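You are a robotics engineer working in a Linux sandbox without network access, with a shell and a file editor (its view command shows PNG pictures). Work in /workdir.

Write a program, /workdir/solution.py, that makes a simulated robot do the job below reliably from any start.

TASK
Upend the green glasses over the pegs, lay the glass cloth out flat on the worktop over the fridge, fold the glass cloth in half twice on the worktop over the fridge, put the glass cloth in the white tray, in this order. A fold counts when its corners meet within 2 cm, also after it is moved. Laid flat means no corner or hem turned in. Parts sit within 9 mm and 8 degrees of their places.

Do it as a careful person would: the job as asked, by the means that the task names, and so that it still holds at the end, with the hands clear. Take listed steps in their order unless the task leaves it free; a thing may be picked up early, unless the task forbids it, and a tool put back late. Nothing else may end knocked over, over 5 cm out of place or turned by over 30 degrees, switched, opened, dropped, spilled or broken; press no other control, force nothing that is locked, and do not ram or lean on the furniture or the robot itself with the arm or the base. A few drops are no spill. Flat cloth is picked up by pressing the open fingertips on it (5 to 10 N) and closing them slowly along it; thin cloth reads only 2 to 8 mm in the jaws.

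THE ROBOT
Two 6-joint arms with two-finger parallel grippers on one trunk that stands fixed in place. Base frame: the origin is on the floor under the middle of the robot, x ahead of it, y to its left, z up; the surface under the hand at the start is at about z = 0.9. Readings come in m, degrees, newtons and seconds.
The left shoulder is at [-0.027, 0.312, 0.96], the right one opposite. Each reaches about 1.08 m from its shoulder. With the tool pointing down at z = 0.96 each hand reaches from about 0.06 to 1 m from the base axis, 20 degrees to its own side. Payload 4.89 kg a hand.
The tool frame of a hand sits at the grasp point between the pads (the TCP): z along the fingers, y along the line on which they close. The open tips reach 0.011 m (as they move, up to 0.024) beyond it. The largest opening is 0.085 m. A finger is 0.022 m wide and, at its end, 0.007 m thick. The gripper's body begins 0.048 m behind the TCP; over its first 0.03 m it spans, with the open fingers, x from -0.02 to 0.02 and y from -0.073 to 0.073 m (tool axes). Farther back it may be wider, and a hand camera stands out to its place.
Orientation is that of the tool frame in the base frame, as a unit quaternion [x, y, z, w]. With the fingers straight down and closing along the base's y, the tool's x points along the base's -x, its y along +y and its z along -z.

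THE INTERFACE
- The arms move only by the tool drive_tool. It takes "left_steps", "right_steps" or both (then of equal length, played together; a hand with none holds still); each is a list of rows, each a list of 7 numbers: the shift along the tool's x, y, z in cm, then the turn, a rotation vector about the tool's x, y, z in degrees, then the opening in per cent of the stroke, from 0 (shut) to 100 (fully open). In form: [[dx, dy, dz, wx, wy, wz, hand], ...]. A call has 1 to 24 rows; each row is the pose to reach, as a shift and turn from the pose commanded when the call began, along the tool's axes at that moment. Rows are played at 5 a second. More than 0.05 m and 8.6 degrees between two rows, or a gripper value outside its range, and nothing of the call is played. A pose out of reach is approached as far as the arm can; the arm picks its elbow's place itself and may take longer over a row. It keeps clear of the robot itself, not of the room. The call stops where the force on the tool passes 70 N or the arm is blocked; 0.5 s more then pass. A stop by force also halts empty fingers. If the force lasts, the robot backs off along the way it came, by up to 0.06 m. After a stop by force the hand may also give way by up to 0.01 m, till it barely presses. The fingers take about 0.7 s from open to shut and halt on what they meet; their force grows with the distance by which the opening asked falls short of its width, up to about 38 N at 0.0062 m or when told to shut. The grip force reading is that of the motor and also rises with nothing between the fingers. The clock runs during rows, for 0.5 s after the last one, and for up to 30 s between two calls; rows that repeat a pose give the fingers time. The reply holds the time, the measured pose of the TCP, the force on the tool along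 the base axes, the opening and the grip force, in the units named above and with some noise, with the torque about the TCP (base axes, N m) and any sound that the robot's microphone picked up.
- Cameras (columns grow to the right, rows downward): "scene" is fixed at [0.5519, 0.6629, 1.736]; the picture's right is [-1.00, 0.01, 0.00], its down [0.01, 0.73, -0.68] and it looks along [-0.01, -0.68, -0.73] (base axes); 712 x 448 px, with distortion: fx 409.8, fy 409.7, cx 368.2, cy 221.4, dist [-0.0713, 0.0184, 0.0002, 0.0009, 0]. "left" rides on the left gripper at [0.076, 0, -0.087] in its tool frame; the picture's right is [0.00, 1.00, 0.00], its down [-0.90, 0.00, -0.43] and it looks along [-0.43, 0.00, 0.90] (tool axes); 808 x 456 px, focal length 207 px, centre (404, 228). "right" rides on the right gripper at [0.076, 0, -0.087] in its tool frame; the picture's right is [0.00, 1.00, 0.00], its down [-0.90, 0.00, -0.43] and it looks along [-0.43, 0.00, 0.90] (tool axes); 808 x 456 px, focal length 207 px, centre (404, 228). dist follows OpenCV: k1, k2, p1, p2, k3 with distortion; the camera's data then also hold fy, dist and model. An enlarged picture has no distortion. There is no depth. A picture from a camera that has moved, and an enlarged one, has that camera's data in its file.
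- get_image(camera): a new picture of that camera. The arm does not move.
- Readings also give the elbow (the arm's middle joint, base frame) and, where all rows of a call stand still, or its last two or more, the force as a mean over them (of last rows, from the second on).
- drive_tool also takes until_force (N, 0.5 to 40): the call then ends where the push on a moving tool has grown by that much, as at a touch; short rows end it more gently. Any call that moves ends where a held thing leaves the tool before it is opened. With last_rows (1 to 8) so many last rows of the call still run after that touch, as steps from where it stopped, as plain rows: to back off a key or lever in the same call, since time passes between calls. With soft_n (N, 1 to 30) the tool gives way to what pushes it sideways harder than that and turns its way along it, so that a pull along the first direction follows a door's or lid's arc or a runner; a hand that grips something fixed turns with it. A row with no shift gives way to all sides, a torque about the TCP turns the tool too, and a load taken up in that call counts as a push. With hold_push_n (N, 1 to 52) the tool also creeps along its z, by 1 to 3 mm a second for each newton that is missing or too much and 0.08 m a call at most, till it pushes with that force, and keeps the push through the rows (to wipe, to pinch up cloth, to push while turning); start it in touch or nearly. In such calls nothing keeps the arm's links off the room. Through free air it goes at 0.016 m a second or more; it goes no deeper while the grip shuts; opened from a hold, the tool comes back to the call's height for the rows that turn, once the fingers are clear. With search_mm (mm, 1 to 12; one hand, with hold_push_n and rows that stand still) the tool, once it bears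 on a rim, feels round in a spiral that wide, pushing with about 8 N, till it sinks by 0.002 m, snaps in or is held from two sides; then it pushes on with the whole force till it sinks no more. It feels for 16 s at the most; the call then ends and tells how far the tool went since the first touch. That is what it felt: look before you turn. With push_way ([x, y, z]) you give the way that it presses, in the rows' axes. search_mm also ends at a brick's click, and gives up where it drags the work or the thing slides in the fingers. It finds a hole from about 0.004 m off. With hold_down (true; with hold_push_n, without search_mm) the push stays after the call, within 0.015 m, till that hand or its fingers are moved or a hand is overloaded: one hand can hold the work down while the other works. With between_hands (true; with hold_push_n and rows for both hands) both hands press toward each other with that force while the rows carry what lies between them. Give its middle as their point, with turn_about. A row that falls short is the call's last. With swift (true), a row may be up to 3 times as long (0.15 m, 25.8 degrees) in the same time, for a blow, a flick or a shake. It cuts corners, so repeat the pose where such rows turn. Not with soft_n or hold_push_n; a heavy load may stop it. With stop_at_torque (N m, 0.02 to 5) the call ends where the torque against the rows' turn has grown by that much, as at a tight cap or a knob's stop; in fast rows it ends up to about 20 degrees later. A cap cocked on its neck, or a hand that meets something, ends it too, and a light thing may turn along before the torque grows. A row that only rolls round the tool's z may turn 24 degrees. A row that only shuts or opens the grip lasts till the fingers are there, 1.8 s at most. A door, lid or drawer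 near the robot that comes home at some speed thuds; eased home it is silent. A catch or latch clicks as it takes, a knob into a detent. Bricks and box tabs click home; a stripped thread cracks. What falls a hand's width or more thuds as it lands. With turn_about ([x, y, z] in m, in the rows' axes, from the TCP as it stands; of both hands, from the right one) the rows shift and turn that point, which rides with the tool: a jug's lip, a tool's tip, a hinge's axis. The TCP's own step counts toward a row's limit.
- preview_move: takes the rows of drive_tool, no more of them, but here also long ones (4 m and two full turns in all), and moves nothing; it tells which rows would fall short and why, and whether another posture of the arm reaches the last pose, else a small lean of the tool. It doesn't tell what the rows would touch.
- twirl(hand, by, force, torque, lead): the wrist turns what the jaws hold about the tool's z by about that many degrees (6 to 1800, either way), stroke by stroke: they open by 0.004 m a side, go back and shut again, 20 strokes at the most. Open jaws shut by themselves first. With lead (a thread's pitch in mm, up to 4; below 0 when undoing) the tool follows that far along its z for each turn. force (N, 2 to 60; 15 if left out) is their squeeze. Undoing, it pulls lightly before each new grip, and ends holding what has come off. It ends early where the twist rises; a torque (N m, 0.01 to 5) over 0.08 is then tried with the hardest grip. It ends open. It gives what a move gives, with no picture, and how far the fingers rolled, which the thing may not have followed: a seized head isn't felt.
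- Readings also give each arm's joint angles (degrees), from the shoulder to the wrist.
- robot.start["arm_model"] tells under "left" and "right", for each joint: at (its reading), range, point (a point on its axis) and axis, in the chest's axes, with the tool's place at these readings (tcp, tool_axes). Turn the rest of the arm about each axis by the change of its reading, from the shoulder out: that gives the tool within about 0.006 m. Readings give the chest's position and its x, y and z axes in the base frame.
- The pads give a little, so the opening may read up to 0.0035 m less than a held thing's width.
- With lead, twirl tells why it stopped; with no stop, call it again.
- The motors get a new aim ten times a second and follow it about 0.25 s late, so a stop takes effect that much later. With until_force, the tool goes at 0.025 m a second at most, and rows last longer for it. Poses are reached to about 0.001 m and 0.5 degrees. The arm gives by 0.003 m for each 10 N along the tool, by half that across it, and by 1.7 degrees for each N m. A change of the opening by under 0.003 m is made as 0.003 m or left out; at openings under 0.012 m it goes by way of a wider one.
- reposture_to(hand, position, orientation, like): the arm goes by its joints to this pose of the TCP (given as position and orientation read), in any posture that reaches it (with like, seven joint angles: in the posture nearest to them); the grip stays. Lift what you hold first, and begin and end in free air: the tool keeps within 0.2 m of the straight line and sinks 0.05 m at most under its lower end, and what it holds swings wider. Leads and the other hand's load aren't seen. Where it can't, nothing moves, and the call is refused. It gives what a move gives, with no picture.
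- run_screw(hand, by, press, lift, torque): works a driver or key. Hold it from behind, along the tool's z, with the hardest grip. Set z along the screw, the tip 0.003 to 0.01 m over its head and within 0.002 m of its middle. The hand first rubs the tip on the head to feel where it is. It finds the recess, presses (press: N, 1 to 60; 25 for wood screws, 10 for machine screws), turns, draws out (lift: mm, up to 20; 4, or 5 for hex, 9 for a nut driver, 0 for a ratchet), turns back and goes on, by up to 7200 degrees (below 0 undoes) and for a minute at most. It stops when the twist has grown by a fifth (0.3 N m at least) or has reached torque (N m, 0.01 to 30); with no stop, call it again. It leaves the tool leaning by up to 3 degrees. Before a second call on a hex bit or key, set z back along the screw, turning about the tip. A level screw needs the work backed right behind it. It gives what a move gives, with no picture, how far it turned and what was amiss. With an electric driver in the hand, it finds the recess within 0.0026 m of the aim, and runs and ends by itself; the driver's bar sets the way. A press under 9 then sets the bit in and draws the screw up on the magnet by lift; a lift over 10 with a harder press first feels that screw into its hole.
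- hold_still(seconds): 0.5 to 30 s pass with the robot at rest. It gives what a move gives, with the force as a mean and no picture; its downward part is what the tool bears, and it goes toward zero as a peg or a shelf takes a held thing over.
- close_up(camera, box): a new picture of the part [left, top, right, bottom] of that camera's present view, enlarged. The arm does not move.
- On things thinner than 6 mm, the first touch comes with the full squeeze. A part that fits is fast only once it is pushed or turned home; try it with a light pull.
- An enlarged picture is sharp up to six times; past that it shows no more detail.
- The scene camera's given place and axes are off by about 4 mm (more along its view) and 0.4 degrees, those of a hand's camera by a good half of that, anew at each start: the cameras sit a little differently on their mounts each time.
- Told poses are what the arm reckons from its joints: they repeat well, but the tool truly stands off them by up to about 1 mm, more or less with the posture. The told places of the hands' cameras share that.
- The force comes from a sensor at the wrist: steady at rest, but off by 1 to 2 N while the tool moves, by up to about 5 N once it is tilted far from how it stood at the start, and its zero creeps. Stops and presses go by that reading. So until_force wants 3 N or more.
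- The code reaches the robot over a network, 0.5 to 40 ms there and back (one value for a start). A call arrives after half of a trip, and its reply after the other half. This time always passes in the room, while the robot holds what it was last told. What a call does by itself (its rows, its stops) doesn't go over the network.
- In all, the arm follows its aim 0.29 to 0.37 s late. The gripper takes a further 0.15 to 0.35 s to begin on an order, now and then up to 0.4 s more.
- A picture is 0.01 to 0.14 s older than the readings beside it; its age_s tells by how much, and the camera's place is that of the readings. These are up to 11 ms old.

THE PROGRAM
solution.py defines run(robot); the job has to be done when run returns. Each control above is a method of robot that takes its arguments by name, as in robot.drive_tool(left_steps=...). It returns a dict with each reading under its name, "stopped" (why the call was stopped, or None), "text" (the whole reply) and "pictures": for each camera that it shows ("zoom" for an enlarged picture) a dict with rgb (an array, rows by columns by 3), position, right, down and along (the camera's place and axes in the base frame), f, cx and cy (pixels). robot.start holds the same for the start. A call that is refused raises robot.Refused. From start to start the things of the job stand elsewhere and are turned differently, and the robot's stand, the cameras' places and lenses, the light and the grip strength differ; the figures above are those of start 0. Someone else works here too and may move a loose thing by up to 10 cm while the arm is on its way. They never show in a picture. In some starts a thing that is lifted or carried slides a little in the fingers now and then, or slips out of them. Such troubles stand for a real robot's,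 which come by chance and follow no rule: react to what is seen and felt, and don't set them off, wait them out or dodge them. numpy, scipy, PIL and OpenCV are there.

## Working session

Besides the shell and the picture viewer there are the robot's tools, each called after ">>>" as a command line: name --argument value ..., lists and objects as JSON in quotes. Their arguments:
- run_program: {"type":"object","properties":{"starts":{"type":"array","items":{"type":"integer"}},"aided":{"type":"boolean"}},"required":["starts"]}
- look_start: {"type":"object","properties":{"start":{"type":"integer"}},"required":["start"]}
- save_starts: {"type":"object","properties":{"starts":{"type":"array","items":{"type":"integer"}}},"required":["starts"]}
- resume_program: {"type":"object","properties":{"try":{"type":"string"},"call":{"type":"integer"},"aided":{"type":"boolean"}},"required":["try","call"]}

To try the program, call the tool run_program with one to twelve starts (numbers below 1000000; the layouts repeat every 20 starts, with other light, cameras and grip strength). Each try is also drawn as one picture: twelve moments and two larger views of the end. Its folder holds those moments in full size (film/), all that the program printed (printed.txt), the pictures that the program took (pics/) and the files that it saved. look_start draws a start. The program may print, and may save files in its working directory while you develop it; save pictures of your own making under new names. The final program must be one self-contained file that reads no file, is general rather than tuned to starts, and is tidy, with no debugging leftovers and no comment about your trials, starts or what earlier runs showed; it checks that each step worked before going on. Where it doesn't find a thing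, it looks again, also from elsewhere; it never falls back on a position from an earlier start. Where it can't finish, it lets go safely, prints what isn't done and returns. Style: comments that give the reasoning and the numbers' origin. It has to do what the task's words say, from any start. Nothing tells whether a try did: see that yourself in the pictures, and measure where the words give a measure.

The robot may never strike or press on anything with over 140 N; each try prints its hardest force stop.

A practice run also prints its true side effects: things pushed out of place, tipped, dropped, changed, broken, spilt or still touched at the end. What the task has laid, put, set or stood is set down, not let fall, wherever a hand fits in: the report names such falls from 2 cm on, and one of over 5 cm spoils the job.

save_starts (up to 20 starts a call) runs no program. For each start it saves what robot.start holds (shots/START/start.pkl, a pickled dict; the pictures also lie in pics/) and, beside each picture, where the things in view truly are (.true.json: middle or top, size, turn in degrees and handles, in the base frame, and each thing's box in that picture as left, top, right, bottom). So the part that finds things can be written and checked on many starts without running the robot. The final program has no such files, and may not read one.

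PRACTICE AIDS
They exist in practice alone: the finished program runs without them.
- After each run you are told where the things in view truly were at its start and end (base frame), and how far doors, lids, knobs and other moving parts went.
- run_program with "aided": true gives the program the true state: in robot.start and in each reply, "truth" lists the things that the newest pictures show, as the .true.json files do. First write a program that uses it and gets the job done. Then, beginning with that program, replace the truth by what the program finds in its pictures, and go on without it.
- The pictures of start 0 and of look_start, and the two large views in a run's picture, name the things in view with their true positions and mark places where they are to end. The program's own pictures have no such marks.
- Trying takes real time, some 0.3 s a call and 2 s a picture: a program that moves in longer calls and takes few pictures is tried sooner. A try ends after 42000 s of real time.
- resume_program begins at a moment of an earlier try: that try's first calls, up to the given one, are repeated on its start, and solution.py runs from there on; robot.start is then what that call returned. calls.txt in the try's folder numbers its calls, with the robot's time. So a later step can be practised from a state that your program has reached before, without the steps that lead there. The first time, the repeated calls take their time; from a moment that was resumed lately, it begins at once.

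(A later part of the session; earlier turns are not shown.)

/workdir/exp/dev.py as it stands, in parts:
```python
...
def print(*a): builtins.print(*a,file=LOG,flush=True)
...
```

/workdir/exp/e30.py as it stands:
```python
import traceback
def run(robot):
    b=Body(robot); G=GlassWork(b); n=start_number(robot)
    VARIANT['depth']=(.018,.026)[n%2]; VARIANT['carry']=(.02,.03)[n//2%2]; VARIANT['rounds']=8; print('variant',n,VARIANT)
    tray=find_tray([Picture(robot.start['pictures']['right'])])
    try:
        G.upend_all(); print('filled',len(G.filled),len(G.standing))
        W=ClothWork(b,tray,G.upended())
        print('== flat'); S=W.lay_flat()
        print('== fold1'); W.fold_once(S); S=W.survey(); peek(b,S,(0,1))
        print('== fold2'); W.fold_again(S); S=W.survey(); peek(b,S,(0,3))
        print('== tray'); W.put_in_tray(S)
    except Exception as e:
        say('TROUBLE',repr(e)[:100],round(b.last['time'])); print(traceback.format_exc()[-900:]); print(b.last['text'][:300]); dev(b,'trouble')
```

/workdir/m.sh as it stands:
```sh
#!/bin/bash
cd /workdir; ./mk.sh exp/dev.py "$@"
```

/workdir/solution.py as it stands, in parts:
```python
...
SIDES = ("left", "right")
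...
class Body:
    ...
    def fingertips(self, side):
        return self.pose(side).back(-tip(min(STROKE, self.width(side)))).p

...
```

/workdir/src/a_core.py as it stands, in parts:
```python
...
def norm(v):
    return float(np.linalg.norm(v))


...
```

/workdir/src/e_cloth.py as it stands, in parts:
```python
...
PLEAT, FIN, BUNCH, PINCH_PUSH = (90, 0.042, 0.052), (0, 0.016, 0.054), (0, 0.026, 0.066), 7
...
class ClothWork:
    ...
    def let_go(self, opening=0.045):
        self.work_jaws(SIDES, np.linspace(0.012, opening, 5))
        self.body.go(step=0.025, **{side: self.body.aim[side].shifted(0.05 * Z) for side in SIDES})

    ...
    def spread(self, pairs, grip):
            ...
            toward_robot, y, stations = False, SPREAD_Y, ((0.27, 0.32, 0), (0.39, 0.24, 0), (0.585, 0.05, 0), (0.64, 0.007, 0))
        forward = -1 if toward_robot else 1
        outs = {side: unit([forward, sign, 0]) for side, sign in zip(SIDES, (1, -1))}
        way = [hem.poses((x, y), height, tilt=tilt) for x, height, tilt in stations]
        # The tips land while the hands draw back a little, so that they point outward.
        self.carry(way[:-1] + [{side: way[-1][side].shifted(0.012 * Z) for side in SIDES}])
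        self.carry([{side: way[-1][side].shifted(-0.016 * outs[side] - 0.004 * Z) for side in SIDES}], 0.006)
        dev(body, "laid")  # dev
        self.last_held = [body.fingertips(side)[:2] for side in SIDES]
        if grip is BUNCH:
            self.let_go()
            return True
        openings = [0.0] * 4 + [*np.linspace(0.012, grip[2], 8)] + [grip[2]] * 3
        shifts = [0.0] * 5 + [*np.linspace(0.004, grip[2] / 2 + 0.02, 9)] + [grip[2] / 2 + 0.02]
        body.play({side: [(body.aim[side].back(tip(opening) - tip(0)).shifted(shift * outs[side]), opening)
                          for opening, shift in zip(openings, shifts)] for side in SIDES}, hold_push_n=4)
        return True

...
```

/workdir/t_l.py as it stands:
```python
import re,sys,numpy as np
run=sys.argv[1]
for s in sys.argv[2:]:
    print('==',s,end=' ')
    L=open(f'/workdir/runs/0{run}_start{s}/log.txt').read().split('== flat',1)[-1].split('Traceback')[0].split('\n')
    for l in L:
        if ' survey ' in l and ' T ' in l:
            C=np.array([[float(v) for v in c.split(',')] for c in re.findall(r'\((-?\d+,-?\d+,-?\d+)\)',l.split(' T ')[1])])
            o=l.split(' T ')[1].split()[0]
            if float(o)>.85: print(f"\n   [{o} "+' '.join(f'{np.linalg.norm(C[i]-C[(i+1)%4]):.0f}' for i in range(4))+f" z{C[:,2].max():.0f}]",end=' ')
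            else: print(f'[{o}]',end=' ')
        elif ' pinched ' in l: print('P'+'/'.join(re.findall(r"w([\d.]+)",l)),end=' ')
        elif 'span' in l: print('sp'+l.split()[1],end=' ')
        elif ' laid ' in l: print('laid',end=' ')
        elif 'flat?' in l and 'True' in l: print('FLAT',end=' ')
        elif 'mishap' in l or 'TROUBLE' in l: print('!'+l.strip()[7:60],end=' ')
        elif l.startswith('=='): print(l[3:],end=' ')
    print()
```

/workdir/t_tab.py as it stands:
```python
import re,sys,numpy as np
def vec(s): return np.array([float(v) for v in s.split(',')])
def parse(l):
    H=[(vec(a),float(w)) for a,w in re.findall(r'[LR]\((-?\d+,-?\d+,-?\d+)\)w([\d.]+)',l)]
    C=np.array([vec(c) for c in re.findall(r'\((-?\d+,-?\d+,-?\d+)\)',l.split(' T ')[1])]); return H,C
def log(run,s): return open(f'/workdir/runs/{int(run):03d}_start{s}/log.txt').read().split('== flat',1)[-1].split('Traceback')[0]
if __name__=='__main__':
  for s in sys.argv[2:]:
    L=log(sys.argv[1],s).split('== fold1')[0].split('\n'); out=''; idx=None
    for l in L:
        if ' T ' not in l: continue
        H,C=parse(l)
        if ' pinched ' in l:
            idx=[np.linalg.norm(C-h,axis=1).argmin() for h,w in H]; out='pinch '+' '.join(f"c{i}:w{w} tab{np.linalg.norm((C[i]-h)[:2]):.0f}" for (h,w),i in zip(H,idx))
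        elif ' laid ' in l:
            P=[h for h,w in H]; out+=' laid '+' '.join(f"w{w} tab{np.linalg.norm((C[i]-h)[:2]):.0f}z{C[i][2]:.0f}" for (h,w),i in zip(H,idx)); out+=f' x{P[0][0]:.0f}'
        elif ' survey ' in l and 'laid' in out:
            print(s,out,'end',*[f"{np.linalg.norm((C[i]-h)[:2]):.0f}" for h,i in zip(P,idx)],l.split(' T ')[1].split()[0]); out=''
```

```bash
cd /workdir && python3 - <<'EOF'
p='src/e_cloth.py'; s=open(p).read()
old="""        self.last_held = [body.fingertips(side)[:2] for side in SIDES]
        openings"""
assert old in s
s=s.replace(old,"""        self.last_held = [body.fingertips(side)[:2] for side in SIDES]
        if grip is BUNCH:
            self.let_go()
            return True
        openings""")
open(p,'w').write(s)
EOF
./m.sh exp/e30.py && python3 -m pyflakes solution.py 2>/dev/null | head; sed -n '/def spread/,/return True$/p' src/e_cloth.py | head -50
```

```text
    def spread(self, pairs, grip):
        """Hang the cloth from two corners and draw it down over the worktop. False if no pair has room."""
        body = self.body
        plan = self.plan_hold(pairs, grip, lambda a, left_holds_a: (
            np.array([0.5, SPREAD_Y]), 0.36, -1.0 * (left_holds_a and not a.long_first)))
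        if plan is None:
            return False
        corners, yaws, hem, rise, toward_robot = plan
        self.pinch(corners, yaws, grip)
        self.carry(rise)
        self.stretch(hem, (0.5, SPREAD_Y), 0.36, 0.5)
        dev(body, "hang")  # dev
        # The span tells which edge is held. A hem that lands curled under stays so, for cloth clings to
        # cloth; so it is first drawn along while it barely touches, and then laid down at 45 degrees.
        if 2 * hem.half < 0.31:
            toward_robot, y, stations = False, 0.06, ((0.25, 0.45, 0), (0.36, 0.37, 0), (0.68, 0.05, 8), (0.73, 0.007, 0))
        elif toward_robot and grip is PLEAT:
            y, stations = SPREAD_Y, ((0.76, 0.32, 20), (0.66, 0.24, 10), (0.465, 0.05, 0), (0.41, 0.007, 0))
        else:
            toward_robot, y, stations = False, SPREAD_Y, ((0.27, 0.32, 0), (0.39, 0.24, 0), (0.585, 0.05, 0), (0.64, 0.007, 0))
        forward = -1 if toward_robot else 1
        outs = {side: unit([forward, sign, 0]) for side, sign in zip(SIDES, (1, -1))}
        way = [hem.poses((x, y), height, tilt=tilt) for x, height, tilt in stations]
        # The tips land while the hands draw back a little, so that they point outward.
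        self.carry(way[:-1] + [{side: way[-1][side].shifted(0.012 * Z) for side in SIDES}])
        self.carry([{side: way[-1][side].shifted(-0.016 * outs[side] - 0.004 * Z) for side in SIDES}], 0.006)
        dev(body, "laid")  # dev
        self.last_held = [body.fingertips(side)[:2] for side in SIDES]
        if grip is BUNCH:
            self.let_go()
            return True
```

```bash
cd /workdir && sed -i 's/if 2 \* hem.half < 0.31:/if 2 * hem.half < 0.3:/' src/e_cloth.py && ./m.sh exp/e30.py && echo ok
```

```text
ok
```

>>> run_program --starts '[32,33,34,35,36,37,38,39,40,41,42,43]' --aided true

```text
start 32: the program ran to its end; ended at 455 s after 252 calls; force stops 0; side effects: glass cloth is still touched; picture: runs/042_start32/film.png
truly, at the start (base frame, m): peg board middle [0.829, -0.344, 0.947], turned -73.0 degrees; green juice glass middle [0.687, -0.064, 0.97], turned -99.0 degrees; green juice glass middle [0.682, -0.258, 0.97], turned -96.0 degrees; green juice glass middle [0.675, -0.36, 0.97], turned -98.0 degrees; green juice glass middle [0.681, -0.441, 0.97], turned -104.0 degrees; green juice glass middle [0.697, -0.538, 0.97], turned -88.0 degrees; glass cloth middle [0.473, -0.271, 0.916], its own corners [[0.364, -0.347, 0.901], [0.594, -0.36, 0.903], [0.588, -0.198, 0.901], [0.357, -0.215, 0.901]], 28% lying open; worktop over the fridge top [0.57, 0.06, 0.9], turned -90.0 degrees; cloth tray top [0.49, -0.482, 0.904], turned -2.0 degrees; white tray middle [0.49, -0.482, 0.915], turned -2.0 degrees
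truly, at the end (base frame, m): peg board middle [0.829, -0.344, 0.947], turned -73.0 degrees; green juice glass middle [0.786, -0.21, 0.986], turned -80.0 degrees; green juice glass middle [0.827, -0.342, 0.986], turned -44.0 degrees; green juice glass middle [0.848, -0.41, 0.986], turned -151.0 degrees; green juice glass middle [0.869, -0.479, 0.986], turned 164.0 degrees; green juice glass middle [0.804, -0.276, 0.986], turned 119.0 degrees; glass cloth middle [0.53, -0.055, 0.904], its own corners [[0.456, -0.211, 0.923], [0.452, -0.215, 0.905], [0.398, 0.076, 0.901], [0.408, 0.068, 0.908]], 49% lying open; worktop over the fridge top [0.57, 0.06, 0.9], turned -90.0 degrees; cloth tray top [0.49, -0.482, 0.904], turned -2.0 degrees; white tray middle [0.49, -0.482, 0.915], turned -2.0 degrees
truly, parts that move: kitchen scale tare button slides from 0 (shut) to 2 (open) mm: -0 at the start, -0 to -0 on the way, -0 at the end; fridge wall switch turns from 0 (shut) to 14 (open) degrees: -0 at the start, -0 to -0 on the way, -0 at the end; kettle switch turns from 0 (shut) to 14 (open) degrees: 0 at the start, 0 to 0 on the way, 0 at the end
TROUBLE Trouble('the right hand fell short') 455

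start 33: the program ran to its end; ended at 684 s after 401 calls; force stops 0; side effects: none; picture: runs/042_start33/film.png
truly, at the start (base frame, m): peg board middle [0.845, -0.29, 0.947], turned -100.0 degrees; green juice glass middle [0.584, -0.115, 0.97], turned -110.0 degrees; green juice glass middle [0.643, -0.275, 0.97], turned -62.0 degrees; green juice glass middle [0.675, -0.364, 0.97], turned -103.0 degrees; green juice glass middle [0.708, -0.435, 0.97], turned -80.0 degrees; green juice glass middle [0.69, -0.532, 0.97], turned -65.0 degrees; glass cloth middle [0.473, -0.271, 0.916], its own corners [[0.364, -0.347, 0.901], [0.594, -0.36, 0.903], [0.588, -0.198, 0.901], [0.357, -0.215, 0.901]], 28% lying open; worktop over the fridge top [0.57, 0.06, 0.9], turned -90.0 degrees; cloth tray top [0.484, -0.489, 0.904], turned 4.0 degrees; white tray middle [0.484, -0.489, 0.915], turned 4.0 degrees
truly, at the end (base frame, m): peg board middle [0.845, -0.29, 0.947], turned -100.0 degrees; green juice glass middle [0.857, -0.223, 0.986], turned -1.0 degrees; green juice glass middle [0.82, -0.431, 0.986], turned -178.0 degrees; green juice glass middle [0.834, -0.363, 0.986], turned -157.0 degrees; green juice glass middle [0.869, -0.155, 0.986], turned -159.0 degrees; green juice glass middle [0.845, -0.295, 0.986], turned -114.0 degrees; glass cloth middle [0.465, -0.504, 0.919], its own corners [[0.345, -0.42, 0.936], [0.393, -0.493, 0.905], [0.384, -0.411, 0.918], [0.385, -0.423, 0.923]], 27% lying open; worktop over the fridge top [0.57, 0.06, 0.9], turned -90.0 degrees; cloth tray top [0.484, -0.489, 0.904], turned 4.0 degrees; white tray middle [0.484, -0.489, 0.915], turned 4.0 degrees; small wine glass middle [0.62, 0.495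, 0.976], turned -90.0 degrees
truly, parts that move: kitchen scale tare button slides from 0 (shut) to 2 (open) mm: -0 at the start, -0 to -0 on the way, -0 at the end; fridge wall switch turns from 0 (shut) to 14 (open) degrees: -0 at the start, -0 to -0 on the way, -0 at the end; kettle switch turns from 0 (shut) to 14 (open) degrees: 0 at the start, 0 to 0 on the way, 0 at the end

start 34: the program ran to its end; ended at 551 s after 318 calls; force stops 0; side effects: none; picture: runs/042_start34/film.png
truly, at the start (base frame, m): peg board middle [0.769, -0.394, 0.947], turned -92.0 degrees; green juice glass middle [0.618, -0.175, 0.97], turned -90.0 degrees; green juice glass middle [0.683, -0.269, 0.97], turned -84.0 degrees; green juice glass middle [0.673, -0.343, 0.97], turned -80.0 degrees; green juice glass middle [0.68, -0.437, 0.97], turned -91.0 degrees; green juice glass middle [0.675, -0.551, 0.97], turned -102.0 degrees; glass cloth middle [0.473, -0.271, 0.916], its own corners [[0.364, -0.347, 0.901], [0.594, -0.361, 0.903], [0.588, -0.199, 0.901], [0.357, -0.215, 0.901]], 28% lying open; worktop over the fridge top [0.57, 0.06, 0.9], turned -90.0 degrees; cloth tray top [0.49, -0.488, 0.904], turned 3.0 degrees; white tray middle [0.49, -0.488, 0.915], turned 3.0 degrees
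truly, at the end (base frame, m): peg board middle [0.769, -0.394, 0.947], turned -92.0 degrees; green juice glass middle [0.769, -0.469, 0.986], turned 172.0 degrees; green juice glass middle [0.773, -0.327, 0.986], turned -21.0 degrees; green juice glass middle [0.772, -0.399, 0.986], turned -31.0 degrees; green juice glass middle [0.776, -0.259, 0.986], turned -148.0 degrees; green juice glass middle [0.767, -0.539, 0.986], turned 105.0 degrees; glass cloth middle [0.557, 0.101, 0.907], its own corners [[0.459, 0.112, 0.939], [0.471, 0.105, 0.908], [0.443, 0.138, 0.901], [0.465, 0.144, 0.902]], 24% lying open; worktop over the fridge top [0.57, 0.06, 0.9], turned -90.0 degrees; cloth tray top [0.49, -0.488, 0.904], turned 3.0 degrees; kitchen scale tare button middle [0.864, 0.205, 0.919], slid to -0.0 (shut 0.0, open 0.002); kitchen scale middle [0.95, 0.26, 0.909], turned -90.0 degrees
truly, parts that move: kitchen scale tare button slides from 0 (shut) to 2 (open) mm: -0 at the start, -0 to -0 on the way, -0 at the end; fridge wall switch turns from 0 (shut) to 14 (open) degrees: -0 at the start, -0 to -0 on the way, -0 at the end
TROUBLE Trouble('the right hand fell short') 551

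start 35: the program ran to its end; ended at 552 s after 305 calls; force stops 0; side effects: glass cloth is still touched; picture: runs/042_start35/film.png
truly, at the start (base frame, m): peg board middle [0.806, -0.375, 0.947], turned -89.0 degrees; green juice glass middle [0.624, -0.168, 0.97], turned -69.0 degrees; green juice glass middle [0.69, -0.277, 0.97], turned -84.0 degrees; green juice glass middle [0.68, -0.365, 0.97], turned -95.0 degrees; green juice glass middle [0.674, -0.445, 0.97], turned -90.0 degrees; green juice glass middle [0.71, -0.516, 0.97], turned -118.0 degrees; glass cloth middle [0.473, -0.271, 0.916], its own corners [[0.364, -0.347, 0.901], [0.594, -0.36, 0.903], [0.588, -0.198, 0.901], [0.357, -0.215, 0.901]], 28% lying open; worktop over the fridge top [0.57, 0.06, 0.9], turned -90.0 degrees; cloth tray top [0.464, -0.485, 0.904], turned 5.0 degrees; white tray middle [0.464, -0.485, 0.915], turned 5.0 degrees
truly, at the end (base frame, m): peg board middle [0.806, -0.375, 0.947], turned -89.0 degrees; green juice glass middle [0.804, -0.307, 0.986], turned 165.0 degrees; green juice glass middle [0.805, -0.446, 0.986], turned 168.0 degrees; green juice glass middle [0.803, -0.376, 0.986], turned -15.0 degrees; green juice glass middle [0.805, -0.234, 0.986], turned -132.0 degrees; green juice glass middle [0.804, -0.515, 0.986], turned -175.0 degrees; glass cloth middle [0.488, 0.033, 0.914], its own corners [[0.411, 0.015, 0.901], [0.544, -0.131, 0.902], [0.522, 0.097, 0.94], [0.422, 0.131, 0.901]], 26% lying open; worktop over the fridge top [0.57, 0.06, 0.9], turned -90.0 degrees; cloth tray top [0.464, -0.485, 0.904], turned 5.0 degrees; small wine glass middle [0.62, 0.495, 0.976], turned -90.0 degrees; kitchen scale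 tare button middle [0.864, 0.205, 0.919], slid to -0.0 (shut 0.0, open 0.002); teaspoon middle [0.65, 0.415, 0.907], turned -4.0 degrees
truly, parts that move: kitchen scale tare button slides from 0 (shut) to 2 (open) mm: -0 at the start, -0 to -0 on the way, -0 at the end; fridge wall switch turns from 0 (shut) to 14 (open) degrees: -0 at the start, -0 to -0 on the way, -0 at the end; top right counter drawer slides from 0 (shut) to 655 (open) mm: 0 at the start, 0 to 0 on the way, 0 at the end
TROUBLE Trouble('the cloth does not come flat') 552

start 36: the program ran to its end; ended at 472 s after 286 calls; force stops 0; side effects: none; picture: runs/042_start36/film.png
truly, at the start (base frame, m): peg board middle [0.807, -0.374, 0.947], turned -86.0 degrees; green juice glass middle [0.65, -0.182, 0.97], turned -96.0 degrees; green juice glass middle [0.665, -0.255, 0.97], turned -93.0 degrees; green juice glass middle [0.69, -0.347, 0.97], turned -69.0 degrees; green juice glass middle [0.679, -0.446, 0.97], turned -98.0 degrees; green juice glass middle [0.675, -0.534, 0.97], turned -64.0 degrees; glass cloth middle [0.473, -0.271, 0.916], its own corners [[0.364, -0.347, 0.901], [0.594, -0.36, 0.903], [0.588, -0.198, 0.901], [0.357, -0.215, 0.901]], 28% lying open; worktop over the fridge top [0.57, 0.06, 0.9], turned -90.0 degrees; cloth tray top [0.448, -0.495, 0.904], turned 0.0 degrees; white tray middle [0.448, -0.495, 0.915], turned 0.0 degrees
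truly, at the end (base frame, m): peg board middle [0.807, -0.374, 0.947], turned -86.0 degrees; green juice glass middle [0.806, -0.304, 0.986], turned -157.0 degrees; green juice glass middle [0.816, -0.513, 0.986], turned 156.0 degrees; green juice glass middle [0.801, -0.235, 0.986], turned -141.0 degrees; green juice glass middle [0.804, -0.374, 0.986], turned -135.0 degrees; green juice glass middle [0.814, -0.444, 0.986], turned 84.0 degrees; glass cloth middle [0.477, 0.116, 0.911], its own corners [[0.501, 0.037, 0.901], [0.479, 0.197, 0.901], [0.497, 0.274, 0.903], [0.412, -0.058, 0.901]], 30% lying open; worktop over the fridge top [0.57, 0.06, 0.9], turned -90.0 degrees; cloth tray top [0.448, -0.495, 0.904], turned 0.0 degrees; small wine glass middle [0.62, 0.495, 0.976], turned -90.0 degrees; teaspoon middle [0.65, 0.415, 0.907], turned -4.0 degrees; dimpled highball glass middle [0.625, 0.61, 0.968], turned -70.0 degrees; coaster middle [0.765, 0.53, 0.903], turned -82.0 degrees; kettle switch middle [0.833, 0.493, 0.938], turned to 0.0 degrees (shut 0.0, open 14.0); kitchen scale tare button middle [0.864, 0.205, 0.919], slid to -0.0 (shut 0.0, open 0.002); mug middle [0.645, 0.725, 0.947], turned -160.0 degrees
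truly, parts that move: kitchen scale tare button slides from 0 (shut) to 2 (open) mm: -0 at the start, -0 to -0 on the way, -0 at the end; fridge wall switch turns from 0 (shut) to 14 (open) degrees: -0 at the start, -0 to -0 on the way, -0 at the end; kettle switch turns from 0 (shut) to 14 (open) degrees: 0 at the start, 0 to 0 on the way, 0 at the end
TROUBLE Trouble('the cloth does not come flat') 472

start 37: the program ran to its end; ended at 545 s after 323 calls; force stops 0; side effects: none; picture: runs/042_start37/film.png
truly, at the start (base frame, m): peg board middle [0.845, -0.304, 0.947], turned -81.0 degrees; green juice glass middle [0.649, -0.127, 0.97], turned -116.0 degrees; green juice glass middle [0.636, -0.262, 0.97], turned -78.0 degrees; green juice glass middle [0.729, -0.311, 0.97], turned -82.0 degrees; green juice glass middle [0.661, -0.444, 0.97], turned -97.0 degrees; green juice glass middle [0.716, -0.528, 0.97], turned -78.0 degrees; glass cloth middle [0.473, -0.271, 0.916], its own corners [[0.364, -0.347, 0.901], [0.594, -0.36, 0.903], [0.588, -0.198, 0.901], [0.357, -0.215, 0.901]], 28% lying open; worktop over the fridge top [0.57, 0.06, 0.9], turned -90.0 degrees; cloth tray top [0.464, -0.495, 0.904], turned -1.0 degrees; white tray middle [0.464, -0.495, 0.915], turned -1.0 degrees
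truly, at the end (base frame, m): peg board middle [0.845, -0.304, 0.947], turned -81.0 degrees; green juice glass middle [0.822, -0.167, 0.986], turned -123.0 degrees; green juice glass middle [0.869, -0.443, 0.986], turned -154.0 degrees; green juice glass middle [0.857, -0.375, 0.986], turned -170.0 degrees; green juice glass middle [0.846, -0.307, 0.986], turned 172.0 degrees; green juice glass middle [0.835, -0.236, 0.986], turned 123.0 degrees; glass cloth middle [0.478, -0.473, 0.92], its own corners [[0.39, -0.394, 0.948], [0.369, -0.476, 0.909], [0.412, -0.438, 0.905], [0.482, -0.431, 0.905]], 19% lying open; worktop over the fridge top [0.57, 0.06, 0.9], turned -90.0 degrees; cloth tray top [0.464, -0.495, 0.904], turned -1.0 degrees; white tray middle [0.464, -0.495, 0.915], turned -1.0 degrees; small wine glass middle [0.62, 0.495, 0.976], turned -90.0 degrees
truly, parts that move: kitchen scale tare button slides from 0 (shut) to 2 (open) mm: -0 at the start, -0 to -0 on the way, -0 at the end; fridge wall switch turns from 0 (shut) to 14 (open) degrees: -0 at the start, -0 to -0 on the way, -0 at the end; kettle switch turns from 0 (shut) to 14 (open) degrees: 0 at the start, 0 to 0 on the way, 0 at the end
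glass: the right hand holds no glass

start 38: the program ran to its end; ended at 593 s after 335 calls; force stops 0; side effects: none; picture: runs/042_start38/film.png
truly, at the start (base frame, m): peg board middle [0.769, -0.328, 0.947], turned -91.0 degrees; green juice glass middle [0.58, -0.124, 0.97], turned -59.0 degrees; green juice glass middle [0.683, -0.271, 0.97], turned -103.0 degrees; green juice glass middle [0.687, -0.349, 0.97], turned -93.0 degrees; green juice glass middle [0.677, -0.435, 0.97], turned -100.0 degrees; green juice glass middle [0.681, -0.549, 0.97], turned -73.0 degrees; glass cloth middle [0.473, -0.271, 0.916], its own corners [[0.364, -0.347, 0.901], [0.594, -0.36, 0.903], [0.588, -0.198, 0.901], [0.357, -0.215, 0.901]], 28% lying open; worktop over the fridge top [0.57, 0.06, 0.9], turned -90.0 degrees; cloth tray top [0.482, -0.489, 0.904], turned 2.0 degrees; white tray middle [0.482, -0.489, 0.915], turned 2.0 degrees
truly, at the end (base frame, m): peg board middle [0.769, -0.329, 0.947], turned -91.0 degrees; green juice glass middle [0.764, -0.401, 0.986], turned 156.0 degrees; green juice glass middle [0.767, -0.263, 0.986], turned -166.0 degrees; green juice glass middle [0.765, -0.332, 0.986], turned -161.0 degrees; green juice glass middle [0.768, -0.193, 0.986], turned -109.0 degrees; green juice glass middle [0.765, -0.472, 0.986], turned 115.0 degrees; glass cloth middle [0.472, -0.457, 0.92], its own corners [[0.357, -0.43, 0.935], [0.527, -0.515, 0.905], [0.388, -0.397, 0.905], [0.384, -0.397, 0.905]], 24% lying open; worktop over the fridge top [0.57, 0.06, 0.9], turned -90.0 degrees; cloth tray top [0.482, -0.489, 0.904], turned 2.0 degrees; white tray middle [0.482, -0.489, 0.915], turned 2.0 degrees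; small wine glass middle [0.62, 0.495, 0.976], turned -90.0 degrees
truly, parts that move: kitchen scale tare button slides from 0 (shut) to 2 (open) mm: -0 at the start, -0 to -0 on the way, -0 at the end; fridge wall switch turns from 0 (shut) to 14 (open) degrees: -0 at the start, -0 to -0 on the way, -0 at the end; kettle switch turns from 0 (shut) to 14 (open) degrees: 0 at the start, 0 to 0 on the way, 0 at the end
glass: the right hand holds no glass

start 39: the program ran to its end; ended at 648 s after 350 calls; force stops 0; side effects: none; picture: runs/042_start39/film.png
truly, at the start (base frame, m): peg board middle [0.812, -0.369, 0.947], turned -81.0 degrees; green juice glass middle [0.631, -0.154, 0.97], turned -68.0 degrees; green juice glass middle [0.691, -0.261, 0.97], turned -73.0 degrees; green juice glass middle [0.653, -0.35, 0.97], turned -76.0 degrees; green juice glass middle [0.646, -0.445, 0.97], turned -86.0 degrees; green juice glass middle [0.664, -0.527, 0.97], turned -93.0 degrees; glass cloth middle [0.473, -0.271, 0.916], its own corners [[0.364, -0.347, 0.901], [0.594, -0.361, 0.903], [0.588, -0.199, 0.901], [0.357, -0.215, 0.901]], 28% lying open; worktop over the fridge top [0.57, 0.06, 0.9], turned -90.0 degrees; cloth tray top [0.461, -0.49, 0.904], turned -3.0 degrees; white tray middle [0.461, -0.49, 0.915], turned -3.0 degrees
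truly, at the end (base frame, m): peg board middle [0.812, -0.369, 0.947], turned -81.0 degrees; green juice glass middle [0.835, -0.513, 0.986], turned -164.0 degrees; green juice glass middle [0.805, -0.303, 0.986], turned 175.0 degrees; green juice glass middle [0.812, -0.372, 0.986], turned -161.0 degrees; green juice glass middle [0.827, -0.441, 0.986], turned 137.0 degrees; green juice glass middle [0.794, -0.233, 0.986], turned -158.0 degrees; glass cloth middle [0.606, 0.162, 0.909], its own corners [[0.671, -0.097, 0.911], [0.571, 0.279, 0.917], [0.528, 0.377, 0.909], [0.491, 0.125, 0.907]], 34% lying open; worktop over the fridge top [0.57, 0.06, 0.9], turned -90.0 degrees; cloth tray top [0.461, -0.49, 0.904], turned -3.0 degrees; teaspoon middle [0.65, 0.415, 0.907], turned -4.0 degrees; small wine glass middle [0.62, 0.495, 0.976], turned -90.0 degrees; kitchen scale tare button middle [0.864, 0.205, 0.919], slid to -0.0 (shut 0.0, open 0.002); coaster middle [0.765, 0.53, 0.903], turned -82.0 degrees; kitchen scale middle [0.95, 0.26, 0.909], turned -90.0 degrees; dimpled highball glass middle [0.625, 0.61, 0.968], turned -70.0 degrees; kettle middle [0.93, 0.516, 1.014], turned -90.0 degrees
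truly, parts that move: kitchen scale tare button slides from 0 (shut) to 2 (open) mm: -0 at the start, -0 to -0 on the way, -0 at the end; fridge wall switch turns from 0 (shut) to 14 (open) degrees: -0 at the start, -0 to -0 on the way, -0 at the end; kettle switch turns from 0 (shut) to 14 (open) degrees: 0 at the start, 0 to 0 on the way, 0 at the end
TROUBLE Trouble('the cloth does not come flat') 648

start 40: the program ran to its end; ended at 440 s after 246 calls; force stops 0; side effects: none; picture: runs/042_start40/film.png
truly, at the start (base frame, m): peg board middle [0.861, -0.254, 0.947], turned -72.0 degrees; green juice glass middle [0.638, -0.128, 0.97], turned -93.0 degrees; green juice glass middle [0.671, -0.285, 0.97], turned -112.0 degrees; green juice glass middle [0.689, -0.37, 0.97], turned -83.0 degrees; green juice glass middle [0.68, -0.442, 0.97], turned -90.0 degrees; green juice glass middle [0.675, -0.522, 0.97], turned -99.0 degrees; glass cloth middle [0.473, -0.271, 0.916], its own corners [[0.364, -0.347, 0.901], [0.594, -0.361, 0.903], [0.588, -0.199, 0.901], [0.357, -0.215, 0.901]], 28% lying open; worktop over the fridge top [0.57, 0.06, 0.9], turned -90.0 degrees; cloth tray top [0.454, -0.483, 0.904], turned -1.0 degrees; white tray middle [0.454, -0.483, 0.915], turned -1.0 degrees
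truly, at the end (base frame, m): peg board middle [0.861, -0.254, 0.947], turned -72.0 degrees; green juice glass middle [0.908, -0.386, 0.986], turned -87.0 degrees; green juice glass middle [0.843, -0.185, 0.986], turned -129.0 degrees; green juice glass middle [0.887, -0.32, 0.986], turned -98.0 degrees; green juice glass middle [0.864, -0.251, 0.986], turned 154.0 degrees; green juice glass middle [0.823, -0.118, 0.986], turned 158.0 degrees; glass cloth middle [0.514, 0.102, 0.902], its own corners [[0.665, -0.118, 0.916], [0.658, 0.309, 0.903], [0.359, 0.317, 0.901], [0.376, -0.118, 0.901]], 97% lying open; worktop over the fridge top [0.57, 0.06, 0.9], turned -90.0 degrees; cloth tray top [0.454, -0.483, 0.904], turned -1.0 degrees; kitchen scale tare button middle [0.864, 0.205, 0.919], slid to -0.0 (shut 0.0, open 0.002); white tray middle [0.454, -0.483, 0.915], turned -1.0 degrees
truly, parts that move: kitchen scale tare button slides from 0 (shut) to 2 (open) mm: -0 at the start, -0 to -0 on the way, -0 at the end; fridge wall switch turns from 0 (shut) to 14 (open) degrees: -0 at the start, -0 to -0 on the way, -0 at the end
TROUBLE Trouble('a corner of the cloth is not where it was') 440

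start 41: the program ran to its end; ended at 645 s after 354 calls; force stops 0; side effects: glass cloth is still touched; picture: runs/042_start41/film.png
truly, at the start (base frame, m): peg board middle [0.844, -0.355, 0.947], turned -86.0 degrees; green juice glass middle [0.727, -0.176, 0.97], turned -108.0 degrees; green juice glass middle [0.656, -0.282, 0.97], turned -66.0 degrees; green juice glass middle [0.716, -0.363, 0.97], turned -56.0 degrees; green juice glass middle [0.658, -0.448, 0.97], turned -85.0 degrees; green juice glass middle [0.699, -0.54, 0.97], turned -74.0 degrees; glass cloth middle [0.473, -0.271, 0.916], its own corners [[0.364, -0.347, 0.901], [0.594, -0.361, 0.903], [0.588, -0.199, 0.901], [0.357, -0.215, 0.901]], 28% lying open; worktop over the fridge top [0.57, 0.06, 0.9], turned -90.0 degrees; cloth tray top [0.477, -0.482, 0.904], turned 2.0 degrees; white tray middle [0.477, -0.482, 0.915], turned 2.0 degrees
truly, at the end (base frame, m): peg board middle [0.844, -0.355, 0.947], turned -86.0 degrees; green juice glass middle [0.84, -0.358, 0.986], turned -144.0 degrees; green juice glass middle [0.837, -0.289, 0.986], turned -33.0 degrees; green juice glass middle [0.852, -0.498, 0.986], turned -175.0 degrees; green juice glass middle [0.847, -0.429, 0.986], turned 144.0 degrees; green juice glass middle [0.832, -0.22, 0.986], turned 172.0 degrees; glass cloth middle [0.545, -0.053, 0.91], its own corners [[0.466, -0.194, 0.93], [0.467, -0.196, 0.934], [0.43, 0.082, 0.901], [0.44, 0.079, 0.909]], 40% lying open; worktop over the fridge top [0.57, 0.06, 0.9], turned -90.0 degrees; cloth tray top [0.477, -0.482, 0.904], turned 2.0 degrees; white tray middle [0.477, -0.482, 0.915], turned 2.0 degrees; kitchen scale tare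 button middle [0.864, 0.205, 0.919], slid to -0.0 (shut 0.0, open 0.002)
truly, parts that move: kitchen scale tare button slides from 0 (shut) to 2 (open) mm: -0 at the start, -0 to -0 on the way, -0 at the end; fridge wall switch turns from 0 (shut) to 14 (open) degrees: -0 at the start, -0 to -0 on the way, -0 at the end; kettle switch turns from 0 (shut) to 14 (open) degrees: 0 at the start, 0 to 0 on the way, 0 at the end
TROUBLE Trouble('the left hand fell short') 645

start 42: the program ran to its end; ended at 559 s after 326 calls; force stops 0; side effects: none; picture: runs/042_start42/film.png
truly, at the start (base frame, m): peg board middle [0.879, -0.278, 0.947], turned -88.0 degrees; green juice glass middle [0.625, -0.199, 0.97], turned -111.0 degrees; green juice glass middle [0.644, -0.282, 0.97], turned -70.0 degrees; green juice glass middle [0.738, -0.367, 0.97], turned -104.0 degrees; green juice glass middle [0.681, -0.446, 0.97], turned -92.0 degrees; green juice glass middle [0.687, -0.52, 0.97], turned -72.0 degrees; glass cloth middle [0.473, -0.271, 0.916], its own corners [[0.364, -0.347, 0.901], [0.594, -0.361, 0.903], [0.588, -0.199, 0.901], [0.357, -0.215, 0.901]], 28% lying open; worktop over the fridge top [0.57, 0.06, 0.9], turned -90.0 degrees; cloth tray top [0.485, -0.486, 0.904], turned 4.0 degrees; white tray middle [0.485, -0.486, 0.915], turned 4.0 degrees
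truly, at the end (base frame, m): peg board middle [0.879, -0.278, 0.947], turned -88.0 degrees; green juice glass middle [0.882, -0.278, 0.986], turned -49.0 degrees; green juice glass middle [0.888, -0.418, 0.986], turned -124.0 degrees; green juice glass middle [0.88, -0.137, 0.986], turned -76.0 degrees; green juice glass middle [0.88, -0.206, 0.986], turned -68.0 degrees; green juice glass middle [0.884, -0.346, 0.986], turned 134.0 degrees; glass cloth middle [0.479, -0.492, 0.92], its own corners [[0.375, -0.457, 0.92], [0.489, -0.468, 0.91], [0.39, -0.404, 0.905], [0.383, -0.41, 0.914]], 24% lying open; worktop over the fridge top [0.57, 0.06, 0.9], turned -90.0 degrees; cloth tray top [0.485, -0.486, 0.904], turned 4.0 degrees; white tray middle [0.485, -0.486, 0.915], turned 4.0 degrees
truly, parts that move: kitchen scale tare button slides from 0 (shut) to 2 (open) mm: -0 at the start, -0 to -0 on the way, -0 at the end; fridge wall switch turns from 0 (shut) to 14 (open) degrees: -0 at the start, -0 to -0 on the way, -0 at the end; kettle switch turns from 0 (shut) to 14 (open) degrees: 0 at the start, 0 to 0 on the way, 0 at the end

start 43: the program ran to its end; ended at 522 s after 305 calls; force stops 0; side effects: none; picture: runs/042_start43/film.png
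truly, at the start (base frame, m): peg board middle [0.872, -0.247, 0.947], turned -78.0 degrees; green juice glass middle [0.712, -0.091, 0.97], turned -89.0 degrees; green juice glass middle [0.641, -0.271, 0.97], turned -94.0 degrees; green juice glass middle [0.694, -0.336, 0.97], turned -87.0 degrees; green juice glass middle [0.719, -0.447, 0.97], turned -81.0 degrees; green juice glass middle [0.706, -0.533, 0.97], turned -79.0 degrees; glass cloth middle [0.473, -0.271, 0.916], its own corners [[0.364, -0.347, 0.901], [0.594, -0.361, 0.903], [0.588, -0.199, 0.901], [0.357, -0.215, 0.901]], 28% lying open; worktop over the fridge top [0.57, 0.06, 0.9], turned -90.0 degrees; cloth tray top [0.494, -0.49, 0.904], turned -1.0 degrees; white tray middle [0.494, -0.49, 0.915], turned -1.0 degrees
truly, at the end (base frame, m): peg board middle [0.872, -0.247, 0.947], turned -78.0 degrees; green juice glass middle [0.855, -0.179, 0.986], turned -151.0 degrees; green juice glass middle [0.884, -0.318, 0.986], turned 173.0 degrees; green juice glass middle [0.869, -0.248, 0.986], turned -164.0 degrees; green juice glass middle [0.898, -0.386, 0.986], turned -167.0 degrees; green juice glass middle [0.843, -0.11, 0.986], turned 143.0 degrees; glass cloth middle [0.499, -0.454, 0.92], its own corners [[0.389, -0.422, 0.915], [0.535, -0.529, 0.905], [0.408, -0.392, 0.905], [0.404, -0.392, 0.905]], 24% lying open; worktop over the fridge top [0.57, 0.06, 0.9], turned -90.0 degrees; cloth tray top [0.494, -0.49, 0.904], turned -1.0 degrees; white tray middle [0.494, -0.49, 0.915], turned -1.0 degrees; small wine glass middle [0.62, 0.495, 0.976], turned -90.0 degrees
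truly, parts that move: kitchen scale tare button slides from 0 (shut) to 2 (open) mm: -0 at the start, -0 to -0 on the way, -0 at the end; fridge wall switch turns from 0 (shut) to 14 (open) degrees: -0 at the start, -0 to -0 on the way, -0 at the end; kettle switch turns from 0 (shut) to 14 (open) degrees: 0 at the start, 0 to 0 on the way, 0 at the end
```

```bash
cd /workdir; python3 t_l.py 42 32 33 34 35 36 37 38 39 40 41 42 43 | cut -c1-330; python3 t_tab.py 42 32 33 34 35 36 37 38 39 40 41 42 43 | cut -c1-130
```

```text
== 32 [0.28] [0.47] P2.4/2.0 sp0.333 laid 
   [1.0 430 312 436 310 z3] fold1 P2.4/3.6 sp0.283 laid [0.51] fold2 P4.0/0.0 ! Trouble('the right hand fell short') 455 
== 33 [0.28] [0.47] P2.8/2.0 sp0.339 laid 
   [0.97 423 307 437 292 z3] P2.0/1.6 sp0.371 !the cloth is not in the fingers 
   [0.91 432 276 365 241 z3] P2.4/2.4 sp0.375 laid 
   [0.95 403 307 428 265 z3] P0.0/2.8 P2.0/2.8 sp0.36 laid 
   [0.98 419 295 418 304 z3] P6.0/6.4 sp0.344 laid 
   [0.99 431 306 430 312 z3] fold1 P2.8/2.8 sp0.284 laid [0.51] fold2 P2.8/0.0 P2.8/6.0 [0.22] tray P3.6/0.0 P3.6/2.4 laid 
== 34 [0.28] [0.48] P2.6/0.0 P2.6/1.6 sp0.325 laid 
   [0.97 422 309 435 298 z2] P1.6/1.3 P1.6/1.9 sp0.366 laid 
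   [1.0 430 308 437 312 z2] fold1 P2.9/2.6 sp0.285 laid laid [0.52] fold2 P3.2/0.0 P3.2/4.5 ! Trouble('the right hand fell short') 551 
== 35 [0.28] [0.47] P1.9/1.9 sp0.333 laid 
   [0.97 436 313 418 250 z4] P4.0/2.4 !the cloth is not in the fingers [0.55] [0.55] P2.4/0.0 P2.4/0.8 P2.4/0.0 !the fingers do not catch the cloth [0.53] P5.1/1.9 sp0.434 laid [0.59] P6.4/2.4 !the cloth is not in the fingers [0.29] ! Trouble('the cloth does not come flat') 552 
== 36 [0.28] [0.48] P2.6/2.0 sp0.35 laid 
   [0.99 424 306 437 280 z3] P0.0/4.0 P2.6/0.0 !the cloth is not in the fingers [0.3] !a corner of the cloth is not where it was [0.3] !a corner of the cloth is not where it was [0.3] !a corner of the cloth is not where it was [0.3] !a corner of the cloth is not where it was [0.3] !a corner of the cloth is not where it was ! Tro
== 37 [0.28] [0.48] P2.4/1.5 sp0.321 laid 
   [1.0 436 313 441 312 z4] fold1 P2.7/2.7 sp0.286 laid [0.52] fold2 P4.5/0.0 P4.5/6.9 [0.24] tray P10.8/0.0 P10.5/3.3 laid 
== 38 [0.28] [0.47] P2.9/2.0 sp0.333 laid 
   [0.99 430 299 436 308 z5] fold1 P2.3/3.2 sp0.285 laid laid laid [0.51] fold2 P3.2/0.0 P3.2/4.0 [0.24] tray P7.2/0.0 P6.8/4.8 laid 
== 39 [0.28] [0.48] P2.4/0.0 P2.4/2.0 sp0.334 laid 
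   [0.99 412 313 436 311 z3] P0.0/1.5 P2.0/1.5 sp0.366 laid [0.85] P2.4/2.4 sp0.398 laid 
   [0.87 422 276 422 227 z7] P2.7/2.7 sp0.49 laid [0.57] P3.2/3.2 sp0.415 laid [0.44] P2.7/3.2 sp0.492 laid [0.32] P2.4/2.7 sp0.381 laid ! Trouble('the cloth does not come flat') 648 
== 40 [0.28] [0.45] P2.9/0.0 P2.9/1.9 sp0.317 laid 
   [1.0 426 312 437 289 z14] P0.0/2.4 P1.9/2.4 sp0.36 laid 
   [0.97 427 299 435 289 z16] fold1 ! Trouble('a corner of the cloth is not where it was') 
== 41 [0.28] [0.49] [0.47] P5.1/4.8 sp0.326 laid [0.65] P1.9/0.0 P1.9/1.3 P1.9/0.0 !the fingers do not catch the cloth [0.66] P8.3/2.6 sp0.372 laid 
   [0.9 410 268 435 280 z8] P2.6/1.9 sp0.364 laid 
   [0.99 436 307 437 305 z7] fold1 P2.6/2.6 sp0.277 laid laid laid [0.5] fold2 P3.2/0.0 P3.2/3.5 ! Trouble('the left hand fell short') 645 
== 42 [0.28] [0.48] P2.0/1.2 P2.0/2.0 sp0.338 laid 
   [1.0 433 310 436 307 z3] fold1 P2.4/2.8 sp0.28 laid laid laid [0.48] fold2 P2.4/0.0 P2.8/6.8 [0.29] tray P8.8/0.0 P8.4/3.6 laid 
== 43 [0.28] [0.46] P2.8/2.1 sp0.334 laid 
   [1.0 427 307 438 312 z3] fold1 P2.8/3.5 sp0.282 laid [0.5] fold2 P2.8/0.0 P2.8/10.5 [0.26] tray P6.6/0.0 P6.6/5.3 laid 
32 pinch c1:w2.4 tab20 c0:w2.0 tab17 laid w2.4 tab29z3 w2.0 tab21z1 x629 end 94 88 1.0
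33 pinch c1:w2.8 tab15 c0:w2.0 tab15 laid w2.8 tab18z1 w2.0 tab15z1 x629 end 79 86 0.97
33 pinch c1:w2.4 tab16 c0:w2.4 tab15 laid w2.4 tab19z1 w1.6 tab12z1 x629 end 81 21 0.95
33 pinch c2:w2.0 tab11 c3:w2.8 tab18 laid w2.0 tab23z1 w2.4 tab20z1 x421 end 43 83 0.98
33 pinch c1:w6.0 tab17 c0:w6.4 tab18 laid w2.4 tab19z1 w2.0 tab27z1 x629 end 77 90 0.99
34 pinch c1:w2.6 tab20 c0:w1.6 tab13 laid w2.6 tab19z1 w1.6 tab37z11 x628 end 89 113 0.97
34 pinch c2:w1.6 tab7 c3:w1.9 tab20 laid w1.6 tab21z3 w1.9 tab31z1 x420 end 92 94 1.0
35 pinch c1:w1.9 tab20 c0:w1.9 tab17 laid w2.4 tab28z3 w1.9 tab3z1 x628 end 96 83 0.97
35 pinch c2:w5.1 tab28 c0:w1.9 tab20 laid w1.9 tab25z14 w1.9 tab24z7 x422 end 79 71 0.59
36 pinch c1:w2.6 tab20 c0:w2.0 tab14 laid w2.6 tab21z1 w2.0 tab3z1 x630 end 86 45 0.99
37 pinch c1:w2.4 tab20 c0:w1.5 tab13 laid w2.4 tab29z3 w1.5 tab25z11 x629 end 98 97 1.0
38 pinch c1:w2.9 tab22 c0:w2.0 tab9 laid w2.9 tab21z2 w2.0 tab2z1 x630 end 90 84 0.99
39 pinch c1:w2.4 tab17 c0:w2.0 tab13 laid w2.4 tab21z1 w2.0 tab23z1 x628 end 84 71 0.99
39 pinch c2:w2.0 tab14 c3:w1.5 tab19 laid w2.0 tab17z1 w1.5 tab44z3 x420 end 53 45 0.85
39 pinch c1:w2.4 tab10 c0:w2.4 tab18 laid w2.4 tab9z18 w2.7 tab19z19 x631 end 37 28 0.87
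39 pinch c2:w2.7 tab2 c0:w2.7 tab10 laid w2.7 tab0z11 w3.2 tab27z1 x628 end 24 37 0.57
39 pinch c1:w3.2 tab8 c0:w3.2 tab18 laid w1.5 tab4z13 w3.2 tab19z17 x630 end 9 27 0.44
39 pinch c2:w2.7 tab23 c0:w3.2 tab26 laid w2.7 tab22z12 w3.2 tab25z19 x630 end 34 30 0.32
40 pinch c1:w2.9 tab22 c0:w1.9 tab16 laid w2.9 tab21z2 w1.9 tab22z3 x628 end 88 85 1.0
40 pinch c2:w1.9 tab13 c3:w2.4 tab19 laid w1.9 tab19z1 w2.4 tab22z1 x420 end 73 64 0.97
41 pinch c2:w5.1 tab46 c3:w4.8 tab11 laid w2.6 tab51z13 w4.8 tab11z2 x423 end 48 28 0.65
41 pinch c1:w8.3 tab16 c0:w2.6 tab14 laid w2.9 tab32z1 w2.6 tab12z21 x628 end 42 30 0.9
41 pinch c2:w2.6 tab11 c3:w1.9 tab24 laid w2.6 tab21z2 w1.9 tab27z2 x422 end 72 83 0.99
42 pinch c1:w2.0 tab21 c0:w2.0 tab10 laid w2.4 tab28z3 w1.6 tab25z1 x630 end 95 101 1.0
43 pinch c1:w2.8 tab23 c0:w2.1 tab14 laid w2.8 tab23z1 w2.1 tab21z1 x628 end 87 93 1.0
```

```bash
cd /workdir && cat > t_f2.py <<'EOF'
import sys; from t_tab import *
run=sys.argv[1]; f=lambda v:'('+','.join(f'{x:.0f}' for x in v)+')'
for s in sys.argv[2:]:
    T=open(f'/workdir/runs/{int(run):03d}_start{s}/log.txt').read().split('Traceback')[0]
    if '== fold2' not in T: continue
    H,C=parse([l for l in T.split('== fold2')[0].split('\n') if ' T ' in l][-1])
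    r=[0,1] if C[0,1]<C[2,1] else [2,3]; r.sort(key=lambda i:-C[i,2]); l_=[i for i in range(4) if i not in r]; l_.sort(key=lambda i:-C[i,2])
    print('==',s,'F1 T-B right',f(C[r[0]]-C[r[1]]),'left',f(C[l_[0]]-C[l_[1]]))
    seen=set()
    for l in T.split('== fold2')[1].split('\n'):
        if l.startswith('=='): print('  ',l,end=''); seen=set()
        if ' T ' not in l: continue
        n=l.split()[1]; H,C=parse(l)
        if n in('back','released','over','hanging'): continue
        h=H[0][0]*(1,1,0) if n not in('survey','end') else C[l_[1]]*(1,1,0)
        print('  ',n,f'w{H[0][1]}/{H[1][1]}',*[f(C[i]-h) for i in (r[1],r[0],l_[0],l_[1]) if np.linalg.norm(C[i]-h)<150])
EOF
python3 t_f2.py 42 32 33 34 37 38 41 42 43
```

```text
== 32 F1 T-B right (-6,16,20) left (9,-9,7)
   pinched w4.0/0.0 (-13,-15,8) (-6,-6,22)
== 33 F1 T-B right (2,5,13) left (12,-9,3)
   pinched w2.8/0.0 (-7,-6,10) (-6,-5,44)
   pinched w2.8/6.0 (-8,-7,11) (-15,-16,43)
   lifted w2.8/4.4 (-2,-9,131)
   down w2.8/4.4 (-3,-4,28) (-11,13,56) (-13,64,5) (-25,67,1)
   survey w0.0/0.0 (13,-84,15) (6,-81,41) (12,-2,5) (0,0,1)
   == tray   pinched w3.6/0.0 (-5,-66,9) (-23,-42,17) (-6,4,22) (-10,11,14)
   pinched w3.6/2.4 (-7,-64,17) (-24,-38,26) (-10,9,22) (-12,14,12)
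   laid w3.6/2.4 (1,-59,5) (-14,-14,12) (-2,9,36) (-8,17,16)
   end w23.6/24.4 (9,-82,5) (-39,-9,36) (1,-12,23) (0,0,18)
== 34 F1 T-B right (11,4,5) left (26,-9,17)
   pinched w3.2/0.0 (-12,-17,5) (-7,-9,21)
   pinched w3.2/4.5 (-13,-17,3) (-12,-14,21)
   lifted w2.9/3.2 (2,-21,136)
   down w2.9/3.2 (0,-16,35) (-6,-1,44) (-8,26,1) (-30,21,1)
== 37 F1 T-B right (8,-2,10) left (18,-6,2)
   pinched w4.5/0.0 (-21,-12,9) (-14,-21,24)
   pinched w4.5/6.9 (-21,-14,4) (-18,-25,18)
   lifted w3.3/3.6 (-4,-15,115) (-2,-24,145)
   down w3.3/3.3 (-6,-18,16) (-5,-12,46) (-18,18,1) (-32,25,1)
   survey w0.0/0.0 (21,-47,7) (21,-40,43) (14,-7,2) (0,0,1)
   == tray   pinched w10.8/0.0 (4,-36,16) (5,1,44) (-4,-1,2) (-18,6,1)
   pinched w10.5/3.3 (6,-32,32) (-4,11,47) (-3,-2,2) (-17,7,1)
   laid w9.9/2.7 (3,-27,44) (3,18,55) (111,-2,5) (40,-9,5)
   end w24.0/23.7 (-43,-38,9) (-22,44,48) (70,7,5) (0,0,5)
== 38 F1 T-B right (-30,3,1) left (9,7,1)
   pinched w3.2/0.0 (0,-2,0) (-12,-14,11)
   pinched w3.2/4.0 (17,-20,1) (-14,-16,9)
   lifted w3.2/3.6 (119,5,1) (-1,-19,126)
   down w2.9/3.6 (-4,-12,34) (-3,51,2) (-12,43,1)
   survey w0.0/0.0 (-3,-60,10) (9,8,1) (0,0,1)
   == tray   pinched w7.2/0.0 (6,-10,26) (-17,14,1) (-14,22,1)
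   pinched w6.8/4.8 (0,-3,33) (-17,14,0) (-12,23,1)
   laid w6.8/4.8 (1,2,44) (-11,13,5) (2,20,5)
   end w24.4/23.7 (-31,-33,35) (-4,0,5) (0,0,5)
== 41 F1 T-B right (2,12,5) left (8,-6,10)
   pinched w3.2/0.0 (-12,-18,27) (-15,-17,22)
   pinched w3.2/3.5 (-17,-23,22) (-18,-20,17)
== 42 F1 T-B right (-109,1,7) left (14,-9,1)
   pinched w2.4/0.0 (92,-12,1) (-14,-13,14)
   pinched w2.8/6.8 (98,-6,1) (-16,-15,11)
   lifted w2.4/3.6 (137,-53,1) (-5,-16,128)
   down w2.4/3.6 (-6,-7,39) (-10,71,1) (-5,80,1)
   survey w0.0/0.0 (4,-91,26) (-6,-8,1) (0,0,1)
   == tray   pinched w8.8/0.0 (7,-45,7) (-15,11,22) (-24,15,1)
   pinched w8.4/3.6 (-3,-41,10) (-18,14,20) (-23,13,1)
   laid w4.8/4.0 (78,-40,10) (-19,-23,15) (-17,25,15) (-4,6,5)
   end w23.6/24.4 (99,-64,10) (-15,-53,20) (-7,-6,14) (0,0,5)
== 43 F1 T-B right (-86,-54,8) left (8,-9,2)
   pinched w2.8/0.0 (50,49,3) (-13,-13,31)
   pinched w2.8/10.5 (60,41,5) (-18,-20,28)
   lifted w3.2/10.9 (94,37,1)
   down w2.8/10.9 (110,-88,1) (-9,-1,51) (-26,37,3) (-15,53,1)
   survey w0.0/0.0 (-13,-61,25) (-11,-16,1) (0,0,1)
   == tray   pinched w6.6/0.0 (2,-7,0) (-15,17,11) (-15,24,9)
   pinched w6.6/5.3 (3,-7,6) (-17,17,7) (-15,24,6)
   laid w6.3/5.3 (1,-6,15) (-12,21,12) (-7,28,6)
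   end w23.4/24.1 (-19,-30,15) (-4,0,5) (0,0,5)
```

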